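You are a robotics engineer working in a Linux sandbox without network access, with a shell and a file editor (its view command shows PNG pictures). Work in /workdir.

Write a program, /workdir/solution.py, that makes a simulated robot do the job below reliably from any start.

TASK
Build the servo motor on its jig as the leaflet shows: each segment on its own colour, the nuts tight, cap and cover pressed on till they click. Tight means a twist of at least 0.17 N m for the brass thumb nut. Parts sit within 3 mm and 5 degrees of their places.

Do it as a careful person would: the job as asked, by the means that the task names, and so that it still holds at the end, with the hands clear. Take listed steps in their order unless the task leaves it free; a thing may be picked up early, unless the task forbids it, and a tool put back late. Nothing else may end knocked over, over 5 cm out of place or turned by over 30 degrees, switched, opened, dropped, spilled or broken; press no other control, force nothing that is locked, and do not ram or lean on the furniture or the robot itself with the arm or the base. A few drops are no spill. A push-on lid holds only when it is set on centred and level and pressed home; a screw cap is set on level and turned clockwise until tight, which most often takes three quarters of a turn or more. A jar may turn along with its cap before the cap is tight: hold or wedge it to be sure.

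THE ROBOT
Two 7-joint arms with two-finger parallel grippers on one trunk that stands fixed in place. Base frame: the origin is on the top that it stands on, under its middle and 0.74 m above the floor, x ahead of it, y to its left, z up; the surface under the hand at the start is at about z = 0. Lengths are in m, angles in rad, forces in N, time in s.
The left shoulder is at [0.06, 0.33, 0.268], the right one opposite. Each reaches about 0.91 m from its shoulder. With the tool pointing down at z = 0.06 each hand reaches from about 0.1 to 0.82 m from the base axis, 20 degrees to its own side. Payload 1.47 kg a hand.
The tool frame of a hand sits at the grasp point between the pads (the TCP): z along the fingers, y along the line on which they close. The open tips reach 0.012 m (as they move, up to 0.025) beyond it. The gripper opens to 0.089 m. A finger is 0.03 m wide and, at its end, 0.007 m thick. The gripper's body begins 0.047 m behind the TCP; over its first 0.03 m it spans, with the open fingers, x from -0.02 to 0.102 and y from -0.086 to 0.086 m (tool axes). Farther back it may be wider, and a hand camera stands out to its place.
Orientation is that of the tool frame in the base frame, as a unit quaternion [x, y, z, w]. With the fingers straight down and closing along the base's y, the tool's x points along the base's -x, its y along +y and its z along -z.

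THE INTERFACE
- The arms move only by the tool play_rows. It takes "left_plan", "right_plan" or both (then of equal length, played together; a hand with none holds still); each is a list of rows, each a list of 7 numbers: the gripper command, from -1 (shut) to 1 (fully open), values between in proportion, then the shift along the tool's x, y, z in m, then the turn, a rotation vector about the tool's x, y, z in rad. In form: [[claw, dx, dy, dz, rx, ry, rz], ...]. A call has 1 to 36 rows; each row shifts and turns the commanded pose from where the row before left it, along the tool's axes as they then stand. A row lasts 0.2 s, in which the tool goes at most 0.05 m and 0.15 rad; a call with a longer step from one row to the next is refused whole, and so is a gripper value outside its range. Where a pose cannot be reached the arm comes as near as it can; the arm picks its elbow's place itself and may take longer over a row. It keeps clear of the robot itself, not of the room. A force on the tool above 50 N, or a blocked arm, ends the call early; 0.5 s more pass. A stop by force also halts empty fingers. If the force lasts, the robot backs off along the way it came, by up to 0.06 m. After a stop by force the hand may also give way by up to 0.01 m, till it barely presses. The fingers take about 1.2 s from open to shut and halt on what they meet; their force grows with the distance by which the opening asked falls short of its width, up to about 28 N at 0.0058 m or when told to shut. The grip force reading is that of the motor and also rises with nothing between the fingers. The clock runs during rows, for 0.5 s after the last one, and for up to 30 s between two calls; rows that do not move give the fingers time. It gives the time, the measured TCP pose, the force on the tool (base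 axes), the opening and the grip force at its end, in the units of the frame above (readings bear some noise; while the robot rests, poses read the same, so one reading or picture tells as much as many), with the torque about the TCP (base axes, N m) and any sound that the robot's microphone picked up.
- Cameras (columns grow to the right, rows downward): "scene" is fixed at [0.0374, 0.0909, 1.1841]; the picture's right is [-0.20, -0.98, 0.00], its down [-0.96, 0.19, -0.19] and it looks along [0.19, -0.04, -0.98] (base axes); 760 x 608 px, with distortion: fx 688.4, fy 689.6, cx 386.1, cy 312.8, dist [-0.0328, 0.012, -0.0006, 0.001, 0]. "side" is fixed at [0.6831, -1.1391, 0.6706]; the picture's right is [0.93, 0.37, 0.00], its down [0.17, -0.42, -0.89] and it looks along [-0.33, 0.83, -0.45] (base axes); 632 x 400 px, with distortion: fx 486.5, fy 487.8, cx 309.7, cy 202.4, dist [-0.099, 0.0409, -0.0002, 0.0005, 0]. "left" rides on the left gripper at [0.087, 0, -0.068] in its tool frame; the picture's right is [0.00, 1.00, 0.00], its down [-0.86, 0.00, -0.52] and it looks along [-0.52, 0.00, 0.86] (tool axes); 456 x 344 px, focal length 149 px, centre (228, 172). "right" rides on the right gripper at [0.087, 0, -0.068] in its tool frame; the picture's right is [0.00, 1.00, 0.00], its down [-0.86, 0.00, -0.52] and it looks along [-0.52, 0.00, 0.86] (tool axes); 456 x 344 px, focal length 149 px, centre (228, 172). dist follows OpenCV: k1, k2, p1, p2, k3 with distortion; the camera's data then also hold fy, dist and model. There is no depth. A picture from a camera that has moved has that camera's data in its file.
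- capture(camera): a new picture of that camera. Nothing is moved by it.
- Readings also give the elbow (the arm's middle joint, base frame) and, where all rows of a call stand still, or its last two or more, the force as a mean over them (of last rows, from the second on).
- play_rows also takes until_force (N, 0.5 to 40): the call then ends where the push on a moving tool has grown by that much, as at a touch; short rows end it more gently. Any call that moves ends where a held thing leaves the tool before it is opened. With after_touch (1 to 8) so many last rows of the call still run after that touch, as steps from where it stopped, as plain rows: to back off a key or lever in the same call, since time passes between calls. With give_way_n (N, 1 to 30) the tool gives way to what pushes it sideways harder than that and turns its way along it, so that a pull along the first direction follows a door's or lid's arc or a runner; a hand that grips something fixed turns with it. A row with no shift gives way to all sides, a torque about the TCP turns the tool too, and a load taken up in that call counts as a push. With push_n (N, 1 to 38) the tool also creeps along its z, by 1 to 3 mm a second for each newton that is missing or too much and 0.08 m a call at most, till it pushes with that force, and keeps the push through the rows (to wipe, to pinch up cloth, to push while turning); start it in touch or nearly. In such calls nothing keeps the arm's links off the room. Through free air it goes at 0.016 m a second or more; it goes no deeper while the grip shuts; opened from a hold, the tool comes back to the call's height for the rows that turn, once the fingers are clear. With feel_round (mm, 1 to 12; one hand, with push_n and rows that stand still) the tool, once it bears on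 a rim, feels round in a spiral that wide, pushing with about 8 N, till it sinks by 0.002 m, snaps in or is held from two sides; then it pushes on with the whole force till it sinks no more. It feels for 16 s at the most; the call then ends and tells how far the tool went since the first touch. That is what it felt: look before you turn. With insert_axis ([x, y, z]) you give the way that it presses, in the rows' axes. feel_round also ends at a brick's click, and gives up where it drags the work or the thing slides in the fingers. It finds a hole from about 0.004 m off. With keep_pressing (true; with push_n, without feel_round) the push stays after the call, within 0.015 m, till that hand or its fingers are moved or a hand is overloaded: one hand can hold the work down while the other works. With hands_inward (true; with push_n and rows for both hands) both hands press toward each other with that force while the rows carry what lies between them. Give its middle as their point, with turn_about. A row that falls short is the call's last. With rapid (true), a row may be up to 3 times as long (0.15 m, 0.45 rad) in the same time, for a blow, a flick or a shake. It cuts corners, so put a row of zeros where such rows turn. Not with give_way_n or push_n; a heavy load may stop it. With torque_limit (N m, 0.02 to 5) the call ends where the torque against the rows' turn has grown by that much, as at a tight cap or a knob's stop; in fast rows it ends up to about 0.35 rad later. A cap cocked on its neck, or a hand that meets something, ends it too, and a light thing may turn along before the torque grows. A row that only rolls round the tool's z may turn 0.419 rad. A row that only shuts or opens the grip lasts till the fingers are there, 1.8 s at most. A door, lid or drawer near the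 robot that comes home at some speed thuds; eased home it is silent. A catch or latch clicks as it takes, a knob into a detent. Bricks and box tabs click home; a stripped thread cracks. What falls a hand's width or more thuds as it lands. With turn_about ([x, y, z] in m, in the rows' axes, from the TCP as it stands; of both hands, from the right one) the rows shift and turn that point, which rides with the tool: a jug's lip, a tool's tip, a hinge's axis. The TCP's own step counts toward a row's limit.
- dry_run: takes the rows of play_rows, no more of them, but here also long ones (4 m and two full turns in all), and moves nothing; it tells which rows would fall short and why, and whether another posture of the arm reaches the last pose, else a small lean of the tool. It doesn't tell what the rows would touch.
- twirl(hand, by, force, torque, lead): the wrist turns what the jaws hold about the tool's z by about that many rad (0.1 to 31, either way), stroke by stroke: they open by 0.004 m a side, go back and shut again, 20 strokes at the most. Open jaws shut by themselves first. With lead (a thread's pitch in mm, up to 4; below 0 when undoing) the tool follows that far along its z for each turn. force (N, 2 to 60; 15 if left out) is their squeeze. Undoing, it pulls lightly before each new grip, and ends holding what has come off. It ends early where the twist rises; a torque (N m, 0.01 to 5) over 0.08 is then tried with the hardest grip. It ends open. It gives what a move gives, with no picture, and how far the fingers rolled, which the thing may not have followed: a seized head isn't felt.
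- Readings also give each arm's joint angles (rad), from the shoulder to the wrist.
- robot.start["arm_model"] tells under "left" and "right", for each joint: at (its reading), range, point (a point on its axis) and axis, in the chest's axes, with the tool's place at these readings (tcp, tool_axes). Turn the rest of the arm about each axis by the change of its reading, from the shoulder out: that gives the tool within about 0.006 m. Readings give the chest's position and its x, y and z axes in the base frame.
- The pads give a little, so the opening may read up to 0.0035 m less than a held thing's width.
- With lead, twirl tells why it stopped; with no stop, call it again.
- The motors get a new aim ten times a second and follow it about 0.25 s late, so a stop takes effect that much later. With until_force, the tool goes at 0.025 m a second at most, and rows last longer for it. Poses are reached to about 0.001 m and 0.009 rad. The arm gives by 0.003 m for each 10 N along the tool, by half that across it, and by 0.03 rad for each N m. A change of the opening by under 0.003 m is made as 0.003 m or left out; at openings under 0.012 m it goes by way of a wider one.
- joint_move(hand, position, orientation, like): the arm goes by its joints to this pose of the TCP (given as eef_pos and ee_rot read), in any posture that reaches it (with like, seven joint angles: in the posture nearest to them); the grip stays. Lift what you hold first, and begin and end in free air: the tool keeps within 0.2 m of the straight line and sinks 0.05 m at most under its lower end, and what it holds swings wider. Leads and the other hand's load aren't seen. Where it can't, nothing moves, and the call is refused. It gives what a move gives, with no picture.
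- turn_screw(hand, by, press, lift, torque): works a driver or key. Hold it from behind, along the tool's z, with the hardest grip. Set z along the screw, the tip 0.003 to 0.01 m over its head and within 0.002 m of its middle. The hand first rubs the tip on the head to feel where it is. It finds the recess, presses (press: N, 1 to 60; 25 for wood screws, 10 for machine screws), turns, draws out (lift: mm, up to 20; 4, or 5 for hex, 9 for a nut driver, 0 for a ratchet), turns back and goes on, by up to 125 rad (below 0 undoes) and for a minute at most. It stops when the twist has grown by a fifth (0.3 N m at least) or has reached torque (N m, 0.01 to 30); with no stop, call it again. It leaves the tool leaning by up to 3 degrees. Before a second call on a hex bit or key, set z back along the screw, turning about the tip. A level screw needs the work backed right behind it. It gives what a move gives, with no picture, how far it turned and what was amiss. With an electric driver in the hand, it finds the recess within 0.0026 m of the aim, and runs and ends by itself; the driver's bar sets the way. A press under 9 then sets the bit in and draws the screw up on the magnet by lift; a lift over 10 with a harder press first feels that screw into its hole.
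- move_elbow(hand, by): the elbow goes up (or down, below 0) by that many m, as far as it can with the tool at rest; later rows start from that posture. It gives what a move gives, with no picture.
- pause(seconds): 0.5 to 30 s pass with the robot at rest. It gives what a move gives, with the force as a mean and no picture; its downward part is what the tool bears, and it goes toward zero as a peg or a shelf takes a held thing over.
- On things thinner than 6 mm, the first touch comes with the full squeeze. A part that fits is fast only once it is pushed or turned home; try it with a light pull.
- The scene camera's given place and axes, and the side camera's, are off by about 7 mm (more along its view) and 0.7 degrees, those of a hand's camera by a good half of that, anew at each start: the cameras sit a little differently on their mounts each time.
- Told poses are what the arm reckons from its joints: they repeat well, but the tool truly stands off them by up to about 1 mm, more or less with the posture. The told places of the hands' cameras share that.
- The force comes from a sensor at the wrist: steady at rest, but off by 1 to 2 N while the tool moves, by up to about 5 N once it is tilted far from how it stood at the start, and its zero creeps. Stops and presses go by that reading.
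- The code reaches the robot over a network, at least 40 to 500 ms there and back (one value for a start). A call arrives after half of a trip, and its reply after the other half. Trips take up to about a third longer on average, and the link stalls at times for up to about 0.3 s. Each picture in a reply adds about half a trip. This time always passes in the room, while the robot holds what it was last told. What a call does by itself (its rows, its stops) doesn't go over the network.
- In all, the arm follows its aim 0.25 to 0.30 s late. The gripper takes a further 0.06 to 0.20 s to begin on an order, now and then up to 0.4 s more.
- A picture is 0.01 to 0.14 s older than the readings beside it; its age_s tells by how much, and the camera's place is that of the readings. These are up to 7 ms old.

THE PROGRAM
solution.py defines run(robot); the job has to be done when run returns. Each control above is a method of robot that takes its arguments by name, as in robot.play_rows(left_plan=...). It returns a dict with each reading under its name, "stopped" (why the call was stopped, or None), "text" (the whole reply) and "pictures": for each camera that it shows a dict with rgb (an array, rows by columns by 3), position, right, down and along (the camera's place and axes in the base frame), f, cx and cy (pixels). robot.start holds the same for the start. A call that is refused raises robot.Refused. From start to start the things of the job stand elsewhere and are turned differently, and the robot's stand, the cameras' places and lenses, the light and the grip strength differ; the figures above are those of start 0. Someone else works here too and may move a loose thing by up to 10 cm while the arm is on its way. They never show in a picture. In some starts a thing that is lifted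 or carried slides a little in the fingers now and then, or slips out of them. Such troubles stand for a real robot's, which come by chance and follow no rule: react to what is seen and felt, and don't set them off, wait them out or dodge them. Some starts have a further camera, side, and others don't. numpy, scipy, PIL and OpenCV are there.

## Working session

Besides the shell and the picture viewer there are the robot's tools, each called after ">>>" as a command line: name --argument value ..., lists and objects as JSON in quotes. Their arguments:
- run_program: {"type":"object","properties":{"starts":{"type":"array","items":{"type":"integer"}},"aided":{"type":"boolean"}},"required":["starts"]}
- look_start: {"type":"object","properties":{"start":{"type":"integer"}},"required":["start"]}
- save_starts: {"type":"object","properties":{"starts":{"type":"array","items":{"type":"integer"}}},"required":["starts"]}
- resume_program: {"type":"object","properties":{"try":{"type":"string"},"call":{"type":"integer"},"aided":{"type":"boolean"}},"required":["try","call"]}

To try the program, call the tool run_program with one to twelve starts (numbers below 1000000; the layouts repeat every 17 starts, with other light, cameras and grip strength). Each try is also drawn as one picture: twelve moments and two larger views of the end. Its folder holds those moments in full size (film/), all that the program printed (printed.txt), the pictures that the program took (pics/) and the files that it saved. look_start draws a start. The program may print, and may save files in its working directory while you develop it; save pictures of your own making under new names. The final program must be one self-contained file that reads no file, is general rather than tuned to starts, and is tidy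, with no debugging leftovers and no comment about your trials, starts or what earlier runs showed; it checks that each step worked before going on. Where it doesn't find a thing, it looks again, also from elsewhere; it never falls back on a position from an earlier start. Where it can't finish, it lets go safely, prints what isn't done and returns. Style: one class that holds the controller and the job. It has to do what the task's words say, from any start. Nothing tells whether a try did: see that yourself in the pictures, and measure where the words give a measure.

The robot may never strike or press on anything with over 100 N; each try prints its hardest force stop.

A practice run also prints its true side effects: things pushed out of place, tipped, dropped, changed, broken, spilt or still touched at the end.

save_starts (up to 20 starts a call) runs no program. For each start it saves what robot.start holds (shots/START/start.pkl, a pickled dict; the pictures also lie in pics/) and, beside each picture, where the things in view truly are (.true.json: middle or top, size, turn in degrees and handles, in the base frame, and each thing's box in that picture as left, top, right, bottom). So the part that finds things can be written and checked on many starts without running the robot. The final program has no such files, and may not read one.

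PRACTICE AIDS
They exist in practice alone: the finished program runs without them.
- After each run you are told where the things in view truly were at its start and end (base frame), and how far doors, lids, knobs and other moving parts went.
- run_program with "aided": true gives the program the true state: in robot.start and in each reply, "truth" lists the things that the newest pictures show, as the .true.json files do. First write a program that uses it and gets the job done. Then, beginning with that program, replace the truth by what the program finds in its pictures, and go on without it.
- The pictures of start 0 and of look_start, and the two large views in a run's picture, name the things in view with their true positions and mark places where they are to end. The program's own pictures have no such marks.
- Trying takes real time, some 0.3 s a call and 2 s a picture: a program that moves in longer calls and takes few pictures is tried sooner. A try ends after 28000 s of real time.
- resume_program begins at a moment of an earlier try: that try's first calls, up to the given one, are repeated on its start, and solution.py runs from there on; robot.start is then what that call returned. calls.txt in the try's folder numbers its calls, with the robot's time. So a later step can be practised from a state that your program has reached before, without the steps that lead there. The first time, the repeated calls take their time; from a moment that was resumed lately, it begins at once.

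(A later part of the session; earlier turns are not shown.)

View /workdir/v/a.png

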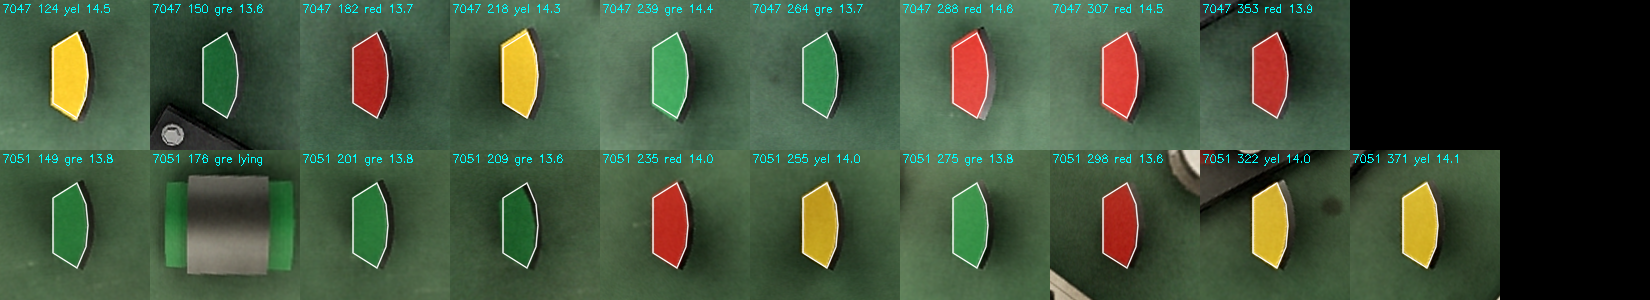

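>>> run_program --starts '[7053,7054,7055,7056,7057,7058,7059,7060,7061]'

```text
start 7053: the program ran to its end; ended at 1757 s after 687 calls; force stops 0; side effects: none; picture: runs/077_start7053/film.png
truly, at the start (base frame, m): motor bearing middle [0.259, 0.122, 0.005], turned -167.0 degrees; motor bearing middle [0.295, 0.198, 0.005], turned 71.0 degrees; yellow stator segment middle [0.415, 0.018, 0.026], turned 165.0 degrees; green stator segment middle [0.448, 0.19, 0.026], turned 91.0 degrees; red stator segment middle [0.43, 0.329, 0.026], turned 62.0 degrees; yellow stator segment middle [0.242, 0.403, 0.026], turned 79.0 degrees; green stator segment middle [0.381, 0.406, 0.026], turned -144.0 degrees; red stator segment middle [0.37, 0.271, 0.026], turned -104.0 degrees; orange bus ring middle [0.57, 0.267, 0.005], turned 140.0 degrees; blue stator housing middle [0.375, -0.366, 0.034], turned 30.0 degrees; servo rotor middle [0.239, -0.033, 0.07], turned 1.0 degrees; front shield middle [0.388, -0.528, 0.014], turned 46.0 degrees; brown lip seal middle [0.455, -0.113, 0.005], turned -157.0 degrees; black shaft spacer middle [0.57, -0.36, 0.005], turned 13.0 degrees; toothed pulley middle [0.26, -0.473, 0.011], turned -14.0 degrees; brass thumb nut middle [0.163, -0.437, 0.007], turned -155.0 degrees
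truly, at the end (base frame, m): motor bearing middle [0.34, -0.1, 0.097], turned -177.0 degrees; motor bearing middle [0.34, -0.1, 0.033], turned 85.0 degrees; yellow stator segment middle [0.34, -0.069, 0.054], turned 90.0 degrees; green stator segment middle [0.367, -0.117, 0.054], turned -30.0 degrees; red stator segment middle [0.313, -0.116, 0.054], turned -150.0 degrees; yellow stator segment middle [0.339, -0.132, 0.054], turned -91.0 degrees; green stator segment middle [0.313, -0.085, 0.054], turned 149.0 degrees; red stator segment middle [0.367, -0.085, 0.054], turned 32.0 degrees; orange bus ring middle [0.34, -0.1, 0.08], turned 76.0 degrees; blue stator housing middle [0.34, -0.1, 0.062], turned 71.0 degrees; servo rotor middle [0.34, -0.1, 0.099], turned 4.0 degrees; front shield middle [0.336, -0.107, 0.105], turned 150.0 degrees; brown lip seal middle [0.34, -0.1, 0.119], turned 131.0 degrees; black shaft spacer middle [0.34, -0.1, 0.131], turned -179.0 degrees; toothed pulley middle [0.34, -0.1, 0.147], turned 63.0 degrees; brass thumb nut middle [0.313, -0.147, 0.112], turned -120.0 degrees

start 7054: the program ran to its end; ended at 2172 s after 836 calls; force stops 0; side effects: none; picture: runs/077_start7054/film.png
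truly, at the start (base frame, m): motor bearing middle [0.583, 0.27, 0.005], turned -107.0 degrees; motor bearing middle [0.222, 0.08, 0.005], turned -29.0 degrees; yellow stator segment middle [0.172, 0.345, 0.026], turned 131.0 degrees; green stator segment middle [0.297, -0.226, 0.026], turned -57.0 degrees; red stator segment middle [0.386, 0.201, 0.026], turned -26.0 degrees; yellow stator segment middle [0.577, 0.14, 0.026], turned 153.0 degrees; green stator segment middle [0.444, 0.176, 0.026], turned -47.0 degrees; red stator segment middle [0.336, 0.035, 0.026], turned 87.0 degrees; orange bus ring middle [0.374, 0.356, 0.005], turned 176.0 degrees; blue stator housing middle [0.416, -0.362, 0.034], turned -85.0 degrees; servo rotor middle [0.188, -0.306, 0.07], turned -35.0 degrees; front shield middle [0.321, -0.642, 0.014], turned 165.0 degrees; brown lip seal middle [0.242, -0.439, 0.005], turned 160.0 degrees; black shaft spacer middle [0.288, -0.435, 0.005], turned -179.0 degrees; toothed pulley middle [0.504, -0.472, 0.011], turned 62.0 degrees; brass thumb nut middle [0.508, -0.404, 0.007], turned -32.0 degrees
truly, at the end (base frame, m): motor bearing middle [0.34, -0.1, 0.097], turned -172.0 degrees; yellow stator segment middle [0.34, -0.069, 0.054], turned 88.0 degrees; green stator segment middle [0.367, -0.116, 0.054], turned -29.0 degrees; red stator segment middle [0.313, -0.116, 0.054], turned -150.0 degrees; green stator segment middle [0.312, -0.084, 0.054], turned 151.0 degrees; red stator segment middle [0.367, -0.084, 0.054], turned 30.0 degrees; orange bus ring middle [0.34, -0.1, 0.08], turned 117.0 degrees; blue stator housing middle [0.34, -0.1, 0.062], turned -43.0 degrees; servo rotor middle [0.34, -0.1, 0.099], turned -10.0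 degrees; front shield middle [0.348, -0.1, 0.105], turned -89.0 degrees; brown lip seal middle [0.34, -0.1, 0.119], turned -127.0 degrees; black shaft spacer middle [0.34, -0.1, 0.131], turned -105.0 degrees; toothed pulley middle [0.34, -0.1, 0.147], turned 123.0 degrees; brass thumb nut middle [0.313, -0.053, 0.112], turned 87.0 degrees; brass thumb nut middle [0.394, -0.1, 0.112], turned 117.0 degrees; brass thumb nut middle [0.313, -0.147, 0.112], turned 149.0 degrees
the nut does not go into its place
the nut slipped out of the fingers
the pulley slipped out of the fingers

start 7055: the program ran to its end; ended at 1901 s after 702 calls; force stops 0; side effects: none; picture: runs/077_start7055/film.png
truly, at the start (base frame, m): motor bearing middle [0.169, 0.106, 0.005], turned 122.0 degrees; motor bearing middle [0.465, 0.078, 0.005], turned -80.0 degrees; yellow stator segment middle [0.329, 0.353, 0.026], turned 98.0 degrees; green stator segment middle [0.44, -0.007, 0.026], turned -22.0 degrees; red stator segment middle [0.354, 0.257, 0.026], turned 170.0 degrees; yellow stator segment middle [0.247, 0.526, 0.026], turned -173.0 degrees; green stator segment middle [0.209, 0.354, 0.026], turned 116.0 degrees; red stator segment middle [0.291, 0.172, 0.026], turned -33.0 degrees; orange bus ring middle [0.452, 0.333, 0.005], turned 64.0 degrees; blue stator housing middle [0.151, -0.071, 0.034], turned -170.0 degrees; servo rotor middle [0.079, -0.17, 0.07], turned -94.0 degrees; front shield middle [0.426, -0.364, 0.014], turned 91.0 degrees; brown lip seal middle [0.292, -0.245, 0.005], turned -33.0 degrees; black shaft spacer middle [0.548, -0.343, 0.005], turned 97.0 degrees; toothed pulley middle [0.143, -0.433, 0.011], turned 170.0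 degrees; brass thumb nut middle [0.248, -0.102, 0.007], turned -54.0 degrees
truly, at the end (base frame, m): yellow stator segment middle [0.34, -0.032, 0.054], turned -90.0 degrees; green stator segment middle [0.313, 0.016, 0.054], turned 150.0 degrees; red stator segment middle [0.368, 0.016, 0.054], turned 30.0 degrees; yellow stator segment middle [0.341, 0.032, 0.054], turned 90.0 degrees; green stator segment middle [0.368, -0.016, 0.054], turned -30.0 degrees; red stator segment middle [0.313, -0.015, 0.054], turned -150.0 degrees; orange bus ring middle [0.341, 0.0, 0.08], turned 4.0 degrees; blue stator housing middle [0.34, 0.0, 0.062], turned 180.0 degrees; servo rotor middle [0.34, 0.0, 0.099], turned -124.0 degrees; front shield middle [0.336, -0.007, 0.105], turned 150.0 degrees; brown lip seal middle [0.341, 0.0, 0.119], turned -7.0 degrees; black shaft spacer middle [0.34, 0.0, 0.131], turned 142.0 degrees; toothed pulley middle [0.34, 0.0, 0.147], turned -100.0 degrees; brass thumb nut middle [0.313, -0.047, 0.112], turned -106.0 degrees; brass thumb nut middle [0.313, 0.047, 0.112], turned 95.0 degrees; brass thumb nut middle [0.394, 0.0, 0.112], turned -160.0 degrees

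start 7056: the program ran to its end; ended at 2094 s after 682 calls; force stops 0; side effects: none; picture: runs/077_start7056/film.png
truly, at the start (base frame, m): motor bearing middle [0.415, 0.511, 0.005], turned 90.0 degrees; motor bearing middle [0.149, 0.433, 0.005], turned 52.0 degrees; yellow stator segment middle [0.256, 0.605, 0.026], turned -27.0 degrees; green stator segment middle [0.319, 0.46, 0.026], turned -93.0 degrees; red stator segment middle [0.386, 0.264, 0.026], turned -166.0 degrees; yellow stator segment middle [0.258, 0.251, 0.026], turned 132.0 degrees; green stator segment middle [0.341, 0.56, 0.026], turned 105.0 degrees; red stator segment middle [0.308, 0.315, 0.026], turned -146.0 degrees; orange bus ring middle [0.583, 0.515, 0.005], turned -129.0 degrees; blue stator housing middle [0.121, -0.12, 0.034], turned -114.0 degrees; servo rotor middle [0.274, -0.052, 0.07], turned -87.0 degrees; front shield middle [0.571, -0.186, 0.014], turned -148.0 degrees; brown lip seal middle [0.247, -0.371, 0.005], turned 78.0 degrees; black shaft spacer middle [0.241, 0.089, 0.005], turned 29.0 degrees; toothed pulley middle [0.365, -0.288, 0.011], turned -151.0 degrees; brass thumb nut middle [0.433, 0.058, 0.007], turned 83.0 degrees
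truly, at the end (base frame, m): motor bearing middle [0.34, 0.15, 0.033], turned 45.0 degrees; motor bearing middle [0.34, 0.15, 0.097], turned -22.0 degrees; yellow stator segment middle [0.34, 0.181, 0.054], turned 92.0 degrees; green stator segment middle [0.367, 0.134, 0.054], turned -29.0 degrees; red stator segment middle [0.368, 0.166, 0.054], turned 31.0 degrees; yellow stator segment middle [0.34, 0.119, 0.054], turned -91.0 degrees; green stator segment middle [0.313, 0.166, 0.054], turned 151.0 degrees; red stator segment middle [0.313, 0.134, 0.054], turned -150.0 degrees; orange bus ring middle [0.34, 0.15, 0.08], turned 139.0 degrees; blue stator housing middle [0.34, 0.15, 0.062], turned -112.0 degrees; servo rotor middle [0.34, 0.15, 0.099], turned -57.0 degrees; front shield middle [0.348, 0.15, 0.105], turned -90.0 degrees; black shaft spacer middle [0.34, 0.15, 0.131], turned -91.0 degrees; toothed pulley middle [0.34, 0.15, 0.147], turned -106.0 degrees; brass thumb nut middle [0.313, 0.197, 0.112], turned -12.0 degrees; brass thumb nut middle [0.394, 0.15, 0.112], turned 166.0 degrees

start 7057: the program ran to its end; ended at 2225 s after 821 calls; force stops 0; side effects: none; picture: runs/077_start7057/film.png
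truly, at the start (base frame, m): motor bearing middle [0.484, 0.38, 0.005], turned -80.0 degrees; motor bearing middle [0.327, 0.025, 0.005], turned 163.0 degrees; yellow stator segment middle [0.315, 0.113, 0.026], turned -75.0 degrees; green stator segment middle [0.434, 0.155, 0.026], turned 58.0 degrees; red stator segment middle [0.456, 0.043, 0.026], turned -122.0 degrees; yellow stator segment middle [0.385, 0.006, 0.026], turned 121.0 degrees; green stator segment middle [0.402, 0.329, 0.026], turned -2.0 degrees; red stator segment middle [0.157, 0.081, 0.026], turned 82.0 degrees; orange bus ring middle [0.615, 0.305, 0.005], turned 141.0 degrees; blue stator housing middle [0.397, -0.437, 0.034], turned 170.0 degrees; servo rotor middle [0.295, -0.313, 0.07], turned -175.0 degrees; front shield middle [0.436, -0.573, 0.014], turned 89.0 degrees; brown lip seal middle [0.305, -0.5, 0.005], turned -7.0 degrees; black shaft spacer middle [0.229, -0.229, 0.005], turned 91.0 degrees; toothed pulley middle [0.221, -0.381, 0.011], turned -20.0 degrees; brass thumb nut middle [0.154, -0.161, 0.007], turned 178.0 degrees
truly, at the end (base frame, m): motor bearing middle [0.34, -0.1, 0.033], turned -94.0 degrees; motor bearing middle [0.34, -0.1, 0.097], turned 149.0 degrees; yellow stator segment middle [0.339, -0.132, 0.054], turned -90.0 degrees; green stator segment middle [0.367, -0.116, 0.054], turned -29.0 degrees; red stator segment middle [0.313, -0.116, 0.054], turned -150.0 degrees; yellow stator segment middle [0.34, -0.069, 0.054], turned 89.0 degrees; green stator segment middle [0.313, -0.085, 0.054], turned 150.0 degrees; red stator segment middle [0.367, -0.084, 0.054], turned 29.0 degrees; orange bus ring middle [0.341, -0.1, 0.08], turned 81.0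 degrees; blue stator housing middle [0.34, -0.1, 0.062], turned -128.0 degrees; servo rotor middle [0.34, -0.101, 0.099], turned -129.0 degrees; front shield middle [0.336, -0.107, 0.105], turned 150.0 degrees; brown lip seal middle [0.34, -0.101, 0.119], turned 67.0 degrees; black shaft spacer middle [0.34, -0.1, 0.131], turned 122.0 degrees; toothed pulley middle [0.34, -0.1, 0.147], turned 40.0 degrees; brass thumb nut middle [0.313, -0.147, 0.112], turned -138.0 degrees
the fingers did not close on the bearing
the bearing is no longer where it was seen
the nut slipped out of the fingers

start 7058: the program ran to its end; ended at 1896 s after 685 calls; force stops 0; side effects: none; picture: runs/077_start7058/film.png
truly, at the start (base frame, m): motor bearing middle [0.431, 0.144, 0.005], turned 0.0 degrees; motor bearing middle [0.163, 0.236, 0.005], turned -167.0 degrees; yellow stator segment middle [0.325, -0.006, 0.026], turned 120.0 degrees; green stator segment middle [0.079, 0.139, 0.026], turned 47.0 degrees; red stator segment middle [0.626, 0.297, 0.026], turned -114.0 degrees; yellow stator segment middle [0.137, -0.096, 0.026], turned -169.0 degrees; green stator segment middle [0.287, 0.052, 0.026], turned -25.0 degrees; red stator segment middle [0.434, -0.004, 0.026], turned -159.0 degrees; orange bus ring middle [0.317, 0.163, 0.005], turned -6.0 degrees; blue stator housing middle [0.448, -0.464, 0.034], turned -68.0 degrees; servo rotor middle [0.3, -0.512, 0.07], turned 10.0 degrees; front shield middle [0.391, -0.624, 0.014], turned -24.0 degrees; brown lip seal middle [0.194, -0.125, 0.005], turned 18.0 degrees; black shaft spacer middle [0.323, -0.249, 0.005], turned 143.0 degrees; toothed pulley middle [0.24, -0.35, 0.011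], turned 11.0 degrees; brass thumb nut middle [0.312, -0.294, 0.007], turned -2.0 degrees
truly, at the end (base frame, m): motor bearing middle [0.34, -0.15, 0.033], turned 65.0 degrees; motor bearing middle [0.34, -0.15, 0.097], turned 142.0 degrees; yellow stator segment middle [0.34, -0.119, 0.054], turned 89.0 degrees; red stator segment middle [0.367, -0.135, 0.054], turned 30.0 degrees; green stator segment middle [0.313, -0.135, 0.054], turned 149.0 degrees; red stator segment middle [0.312, -0.165, 0.054], turned -150.0 degrees; orange bus ring middle [0.34, -0.15, 0.08], turned -37.0 degrees; blue stator housing middle [0.34, -0.15, 0.062], turned -9.0 degrees; servo rotor middle [0.34, -0.15, 0.099], turned 70.0 degrees; front shield middle [0.336, -0.143, 0.105], turned 31.0 degrees; brown lip seal middle [0.34, -0.15, 0.119], turned -13.0 degrees; toothed pulley middle [0.34, -0.15, 0.147], turned 40.0 degrees; brass thumb nut middle [0.313, -0.103, 0.112], turned 83.0 degrees; brass thumb nut middle [0.394, -0.15, 0.112], turned 180.0 degrees; brass thumb nut middle [0.313, -0.197, 0.112], turned 9.0 degrees; red shaft cap middle [0.34, -0.15, 0.166], turned -11.0 degrees

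start 7059: the program ran to its end; ended at 1734 s after 624 calls; force stops 0; side effects: none; picture: runs/077_start7059/film.png
truly, at the start (base frame, m): motor bearing middle [0.167, -0.233, 0.005], turned -167.0 degrees; motor bearing middle [0.298, -0.307, 0.005], turned -131.0 degrees; yellow stator segment middle [0.232, -0.075, 0.026], turned -77.0 degrees; green stator segment middle [0.367, -0.323, 0.026], turned 170.0 degrees; red stator segment middle [0.346, 0.259, 0.026], turned 37.0 degrees; yellow stator segment middle [0.266, 0.012, 0.026], turned 158.0 degrees; green stator segment middle [0.281, -0.137, 0.026], turned -7.0 degrees; red stator segment middle [0.288, 0.078, 0.026], turned -152.0 degrees; orange bus ring middle [0.114, 0.183, 0.005], turned 29.0 degrees; blue stator housing middle [0.666, -0.354, 0.034], turned -44.0 degrees; servo rotor middle [0.779, -0.413, 0.07], turned 80.0 degrees; front shield middle [0.687, -0.62, 0.014], turned -158.0 degrees; brown lip seal middle [0.594, -0.564, 0.005], turned 151.0 degrees; black shaft spacer middle [0.359, -0.447, 0.005], turned 10.0 degrees; toothed pulley middle [0.427, -0.559, 0.011], turned 103.0 degrees; brass thumb nut middle [0.511, -0.331, 0.007], turned -120.0 degrees
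truly, at the end (base frame, m): motor bearing middle [0.417, -0.219, 0.097], turned 164.0 degrees; motor bearing middle [0.417, -0.219, 0.033], turned -100.0 degrees; yellow stator segment middle [0.44, -0.241, 0.054], turned -46.0 degrees; green stator segment middle [0.448, -0.21, 0.054], turned 15.0 degrees; red stator segment middle [0.426, -0.188, 0.054], turned 75.0 degrees; yellow stator segment middle [0.395, -0.196, 0.054], turned 134.0 degrees; green stator segment middle [0.387, -0.226, 0.054], turned -164.0 degrees; red stator segment middle [0.409, -0.249, 0.054], turned -104.0 degrees; orange bus ring middle [0.417, -0.219, 0.08], turned -92.0 degrees; blue stator housing middle [0.417, -0.219, 0.062], turned -69.0 degrees; servo rotor middle [0.417, -0.219, 0.099], turned -115.0 degrees; front shield middle [0.42, -0.227, 0.105], turned -165.0 degrees; brown lip seal middle [0.418, -0.219, 0.119], turned -160.0 degrees; black shaft spacer middle [0.417, -0.219, 0.131], turned 41.0 degrees; toothed pulley middle [0.417, -0.219, 0.147], turned 148.0 degrees; brass thumb nut middle [0.455, -0.181, 0.112], turned -112.0 degrees

start 7060: the program ran to its end; ended at 2130 s after 778 calls; force stops 0; side effects: none; picture: runs/077_start7060/film.png
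truly, at the start (base frame, m): motor bearing middle [0.487, 0.329, 0.005], turned 20.0 degrees; motor bearing middle [0.228, 0.028, 0.005], turned -48.0 degrees; yellow stator segment middle [0.332, -0.252, 0.026], turned -64.0 degrees; green stator segment middle [0.161, -0.018, 0.026], turned -78.0 degrees; red stator segment middle [0.502, 0.123, 0.026], turned -104.0 degrees; yellow stator segment middle [0.23, 0.129, 0.026], turned 116.0 degrees; green stator segment middle [0.31, 0.288, 0.026], turned -77.0 degrees; red stator segment middle [0.351, -0.047, 0.026], turned -63.0 degrees; orange bus ring middle [0.544, 0.218, 0.005], turned 119.0 degrees; blue stator housing middle [0.424, -0.445, 0.034], turned 40.0 degrees; servo rotor middle [0.312, -0.403, 0.07], turned -32.0 degrees; front shield middle [0.46, -0.625, 0.014], turned 162.0 degrees; brown lip seal middle [0.103, -0.527, 0.005], turned -104.0 degrees; black shaft spacer middle [0.481, -0.326, 0.005], turned 116.0 degrees; toothed pulley middle [0.291, -0.521, 0.011], turned 92.0 degrees; brass thumb nut middle [0.432, -0.204, 0.007], turned 39.0 degrees
truly, at the end (base frame, m): motor bearing middle [0.34, -0.15, 0.033], turned 7.0 degrees; motor bearing middle [0.34, -0.15, 0.097], turned -80.0 degrees; yellow stator segment middle [0.34, -0.118, 0.054], turned 89.0 degrees; green stator segment middle [0.313, -0.134, 0.054], turned 151.0 degrees; red stator segment middle [0.312, -0.165, 0.054], turned -150.0 degrees; yellow stator segment middle [0.34, -0.181, 0.054], turned -91.0 degrees; green stator segment middle [0.368, -0.165, 0.054], turned -30.0 degrees; red stator segment middle [0.367, -0.134, 0.054], turned 30.0 degrees; orange bus ring middle [0.34, -0.15, 0.08], turned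 74.0 degrees; blue stator housing middle [0.34, -0.15, 0.062], turned 101.0 degrees; servo rotor middle [0.34, -0.15, 0.099], turned 14.0 degrees; front shield middle [0.349, -0.15, 0.105], turned -90.0 degrees; brown lip seal middle [0.34, -0.15, 0.119], turned 6.0 degrees; black shaft spacer middle [0.34, -0.15, 0.131], turned -64.0 degrees; toothed pulley middle [0.34, -0.15, 0.147], turned 167.0 degrees; brass thumb nut middle [0.313, -0.197, 0.112], turned 90.0 degrees
the shield slipped out of the fingers

start 7061: the program ran to its end; ended at 1985 s after 699 calls; force stops 0; side effects: none; picture: runs/077_start7061/film.png
truly, at the start (base frame, m): motor bearing middle [0.175, 0.358, 0.005], turned 65.0 degrees; motor bearing middle [0.54, 0.484, 0.005], turned -171.0 degrees; yellow stator segment middle [0.34, 0.107, 0.026], turned 165.0 degrees; green stator segment middle [0.427, -0.118, 0.026], turned 59.0 degrees; red stator segment middle [0.229, 0.071, 0.026], turned -9.0 degrees; yellow stator segment middle [0.497, 0.397, 0.026], turned 88.0 degrees; green stator segment middle [0.306, 0.203, 0.026], turned 176.0 degrees; red stator segment middle [0.415, 0.168, 0.026], turned -73.0 degrees; orange bus ring middle [0.572, 0.276, 0.005], turned 96.0 degrees; blue stator housing middle [0.316, -0.242, 0.034], turned 76.0 degrees; servo rotor middle [0.166, -0.152, 0.07], turned -112.0 degrees; front shield middle [0.14, -0.477, 0.014], turned 134.0 degrees; brown lip seal middle [0.458, -0.286, 0.005], turned 68.0 degrees; black shaft spacer middle [0.226, -0.317, 0.005], turned 2.0 degrees; toothed pulley middle [0.396, -0.42, 0.011], turned 67.0 degrees; brass thumb nut middle [0.231, -0.031, 0.007], turned 134.0 degrees
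truly, at the end (base frame, m): yellow stator segment middle [0.34, -0.019, 0.054], turned 91.0 degrees; green stator segment middle [0.367, -0.065, 0.054], turned -32.0 degrees; yellow stator segment middle [0.34, -0.081, 0.054], turned -90.0 degrees; green stator segment middle [0.312, -0.035, 0.054], turned 150.0 degrees; red stator segment middle [0.368, -0.034, 0.054], turned 31.0 degrees; orange bus ring middle [0.34, -0.05, 0.08], turned 35.0 degrees; blue stator housing middle [0.34, -0.05, 0.062], turned 91.0 degrees; servo rotor middle [0.34, -0.051, 0.099], turned -126.0 degrees; front shield middle [0.349, -0.05, 0.105], turned -89.0 degrees; toothed pulley middle [0.34, -0.05, 0.147], turned 127.0 degrees; brass thumb nut middle [0.313, -0.003, 0.112], turned 35.0 degrees; brass thumb nut middle [0.394, -0.05, 0.112], turned 55.0 degrees; brass thumb nut middle [0.313, -0.097, 0.112], turned 71.0 degrees; red shaft cap middle [0.34, -0.051, 0.166], turned -149.0 degrees; black terminal cover middle [0.273, -0.05, 0.04], turned -90.0 degrees
the yellow segment does not go into its place
```

```bash
cd /workdir && cmp solution.py final.py && cmp final.py v/final_v13.py && ls && cat tools/ends.py && cat tools/segs.py
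```

```text
__pycache__
final.py
job.py
pics
runs
shots
solution.py
src
src_v1
src_v10
src_v11
src_v12
src_v13
src_v2
src_v3
src_v4
src_v5
src_v6
src_v7
src_v8
src_v9
start0
tools
v
"""last film frame of each try of a run: ends.py RUN"""
import sys,glob,cv2,numpy as np
ims=[]
for d in sorted(glob.glob(f'/workdir/runs/{sys.argv[1]}_*')):
    im=cv2.imread(sorted(glob.glob(d+'/film/*.png'))[-1])
    im=cv2.resize(im,(400,320),interpolation=cv2.INTER_AREA); cv2.putText(im,d[-4:],(4,16),0,.6,(0,255,255),2); ims.append(im)
ims+=[0*ims[0]]*(-len(ims)%4)
cv2.imwrite('/workdir/v/a.png',np.vstack([np.hstack(ims[i:i+4]) for i in range(0,len(ims),4)]))
"""close looks at segments in an unaided try: segs.py RUN_start..."""
import sys; sys.path.insert(0,'/workdir/tools')
from rep import *
rows=[]
for d in sys.argv[1:]:
    ims=[]; txt=[]
    for f in sorted(glob.glob(f'/workdir/runs/{d}/pics/*.png'),key=lambda f:int(f.split('/')[-1].split('_')[0])):
        if not re.search('left|right',f.split('/')[-1]): continue
        j=meta(f)
        if j['position'][2]>.215: continue
        j['rgb']=cv2.imread(f)[:,:,::-1]; v=make_view(j,np.zeros(6)); best=(0,)
        for c in COLOURS:
            for m in attitudes(c+' segment',True):
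                if colour_at(v,c,project(v,np.array([[*v.position[:2]+o,.03] for o in circle(12,0,8)[:,:2]]+[[*v.position[:2]+o,.015] for o in circle(21,0,16)[:,:2]]))[None]).max()<.5: continue
                p,s=settle([v],m,v.position[:2],cluttered=True); best=max(best,(s,c,m,p),key=lambda b:b[0])
        if best[0]<.5: continue
        s,c,m,p=best; n=f.split('/')[-1].split('_')[0]; st=m is SHAPES[c+' segment']
        if st:
            p=max((fit_edges([v],m.rims,p+(0,0,a),(3*MM,3*MM,10*DEG),(4,3,2,1.5),swell=.5)[::-1] for a in (0,np.pi)),key=lambda r:r[0])[1][:3]
        lab=f'{n} {c[:3]} '+(f'{end_depth(v,p):.1f}' if st else 'lying'); txt.append(lab+f' ({p[0]*1000:.0f},{p[1]*1000:.0f})')
        g=np.linspace(-30,30,150)*MM; X,Y=np.meshgrid(g,g); P=np.c_[X.ravel(),Y.ravel(),np.full(X.size,.051 if st else .012),np.zeros((X.size,2))]
        px=project(v,placed(P,p)).reshape(*X.shape,2).astype('f4'); im=cv2.remap(cv2.imread(f),px[...,0],px[...,1],cv2.INTER_CUBIC)
        if st: cv2.polylines(im,[np.int32((np.array(SEGMENT_CAP)+30)*2.5*8)],True,(255,255,255),1,cv2.LINE_AA,3)
        cv2.putText(im,d[-4:]+' '+lab,(2,12),0,.36,(255,255,0),1); ims.append(im)
    print(d,'|'.join(txt)); rows+=ims+[0*ims[0]]*(-len(ims)%11)
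sheet(rows,11)
```

```bash
cd /workdir && python3 tools/ends.py 077; ls -la v/a.png; cat tools/audit.py
```

```text
-rw-r--r-- 1 agent agent 1350264 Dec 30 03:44 v/a.png
import sys; sys.path.insert(0,'/workdir/tools'); import dev
from dev import *
JIGS={7036:(.34,-.1,0),7037:(.34,-.1,0)}
def body(b):
    import os; n=int(re.search(r'start(\d+)',os.getcwd())[1]); guess=np.array(JIGS[n],float)
    b.map_room(np.zeros(CELLS,'f4')); b.jig={h:guess.copy() for h in SIDES}
    b.built=[Record(kind=k,model=SHAPES[k],pose=guess.copy(),foot=f,lost=False) for k,f in (('housing',.028),('shield',.092),('pulley',.136),('cap',.16))]
    seen={}
    def grab():
        for t in b.robot.truth: seen[t['name'],tuple(np.round(t['centre'],2))]=t
    old=b.look
    def look(h):
        v=old(h); grab(); return v
    b.look=look
    b.robot.capture(camera='scene'); grab()
    b.views_round('right',guess[:2],((0,.32),(-.8,.3),(.8,.3)))
    for (name,_),t in sorted(seen.items()): log('## TRUE',name,np.array(t['centre'])*1000-np.r_[guess[:2]*1000,0],'tilt',t['tilt'],'yaw',t['yaw'])
    for rod in RODS:
        xy=guess[:2]+.054*heading(rod); hold=grip(34,6.5)
        position,axes=min((hold_pose(hold,np.r_[xy,rod+a],.105) for a in (0,np.pi)),key=lambda p:b.strain('right',*p))
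        b.rise('right'); b.set_opening('right',.034); met=b.come_down('right',position,axes)
        r=b.robot.twirl(hand='right',by=3,torque=.17,lead=1.0); b.note('right',r); b.opening['right']=b.width('right')
        log('## NUT',met,r['stopped'],r['fingers rolled'])
    b.rise('right'); b.park('right')
def run(robot): dev.main(robot,body)
```

View /workdir/v/a.png

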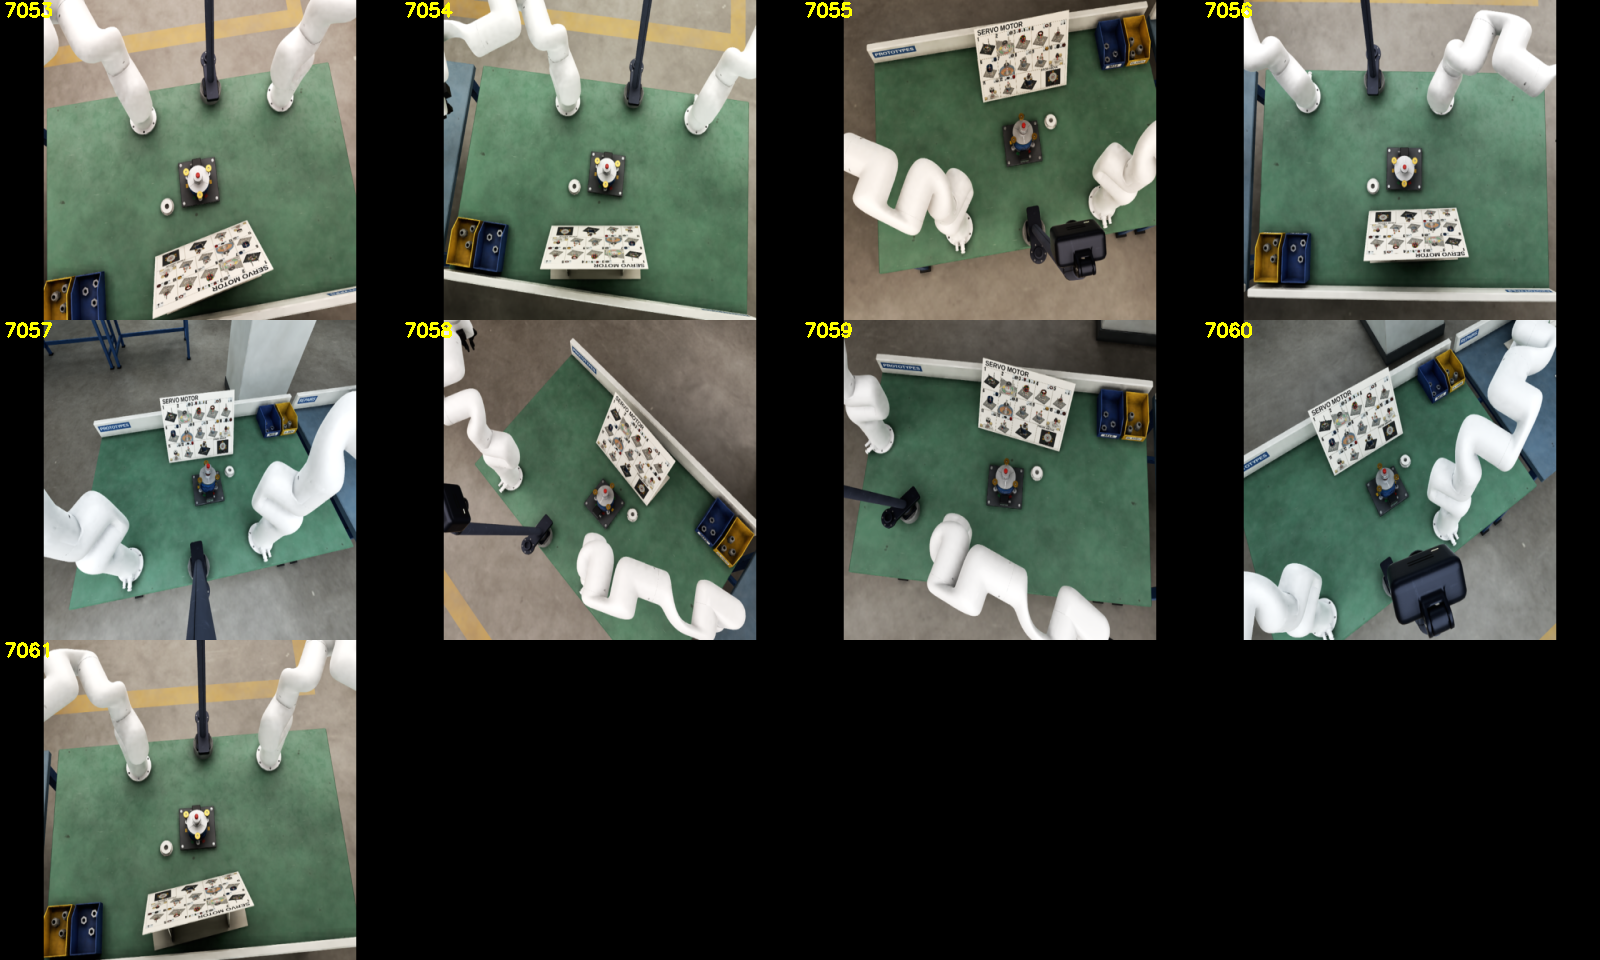

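```bash
cd /workdir && python3 tools/segs.py 077_start7061; for d in runs/077_*; do echo == $d; cat $d/printed.txt | head -20; done; ls runs/077_start7061
```

```text
077_start7061 129 gre 14.2 (311,203)|150 red 14.3 (227,76)|172 yel 14.5 (497,404)|195 gre 14.2 (432,-118)|216 red 14.3 (415,174)|236 yel 14.5 (338,113)|300 yel 14.0 (352,171)
== runs/077_start7053
== runs/077_start7054
the nut does not go into its place
the nut slipped out of the fingers
the pulley slipped out of the fingers
== runs/077_start7055
== runs/077_start7056
== runs/077_start7057
the fingers did not close on the bearing
the bearing is no longer where it was seen
the nut slipped out of the fingers
== runs/077_start7058
== runs/077_start7059
== runs/077_start7060
the shield slipped out of the fingers
== runs/077_start7061
the yellow segment does not go into its place
calls.txt
film
film.png
pics
printed.txt
solution.py
```

```bash
cd /workdir && grep -n "def sheet" -A8 tools/rep.py; grep -n "def end_depth" -A25 final.py; grep -n "end_depth" final.py
```

```text
25:def sheet(ims,cols,out='/workdir/v/a.png'):
26-    ims=ims+[0*ims[0]]*(-len(ims)%cols); cv2.imwrite(out,np.vstack([np.hstack(ims[i:i+cols]) for i in range(0,len(ims),cols)]))
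419:def end_depth(view, pose):
420-    """How far the coloured end of a standing segment reaches outward from its flat side, in mm."""
421-    points = np.array([(x / 10 - 1, y, 51, 0, 0) for y in range(-6, 7, 2) for x in range(-120, 121)]) * MM
422-    profile = sample(view.raw, project(view, placed(points, pose))[None], cv2.INTER_CUBIC).reshape(7, -1, 3).mean(0)
423-    changes = [np.linalg.norm(half - half[:30].mean(0), axis=1) for half in (profile[120:], profile[120::-1])]
424-    return sum(np.argmax(change > change.max() / 2) for change in changes) / 10
425-
426-
427-def wall_shades(view, part, axis, *stretches):
428-    """The brightness of the housing's wall on the camera's side, over stretches of its axis in mm from its middle."""
429-    middle = np.r_[part.pose[:2], part.model.top / 2]
430-    outward = np.cross(np.cross(axis, view.position - middle), axis)
431-    arc = np.array([turn(axis * angle) @ outward for angle in np.linspace(-0.5, 0.5, 11)]) * 46 * MM / norm(outward)
432-    return [sample(view.raw, project(view, middle + arc + np.linspace(*stretch, 8)[:, None, None] * MM * axis)).mean() for stretch in stretches]
433-
434-
435-def lies_reversed(view, part):
436-    """Whether a part on its side clearly has its foot towards +x: a segment is wider there, and the housing's dark ribs reach nearer to it."""
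437-    if part.kind == 'housing':
438-        ahead, behind = wall_shades(view, part, heading3(part.pose[2]), (20.5, 26), (-26, -20.5))
439-        return ahead < 0.9 * behind
440-    if not part.kind.endswith('segment'):
441-        return False
442-    flanks = np.array([(x * MM, side * 17.5 * MM, 9 * MM, 0, side) for x in range(19, 25) for side in (-1, 1)])
443-    points = placed(around(flanks, (0, np.pi)), part.pose)
444-    _, edges, across = edges_in(view, points, view.mount, 3)
419:def end_depth(view, pose):
455:        return norm(views[0].position[:2] - part.pose[:2]) < 22 * MM and end_depth(views[0], part.pose) > 15
```

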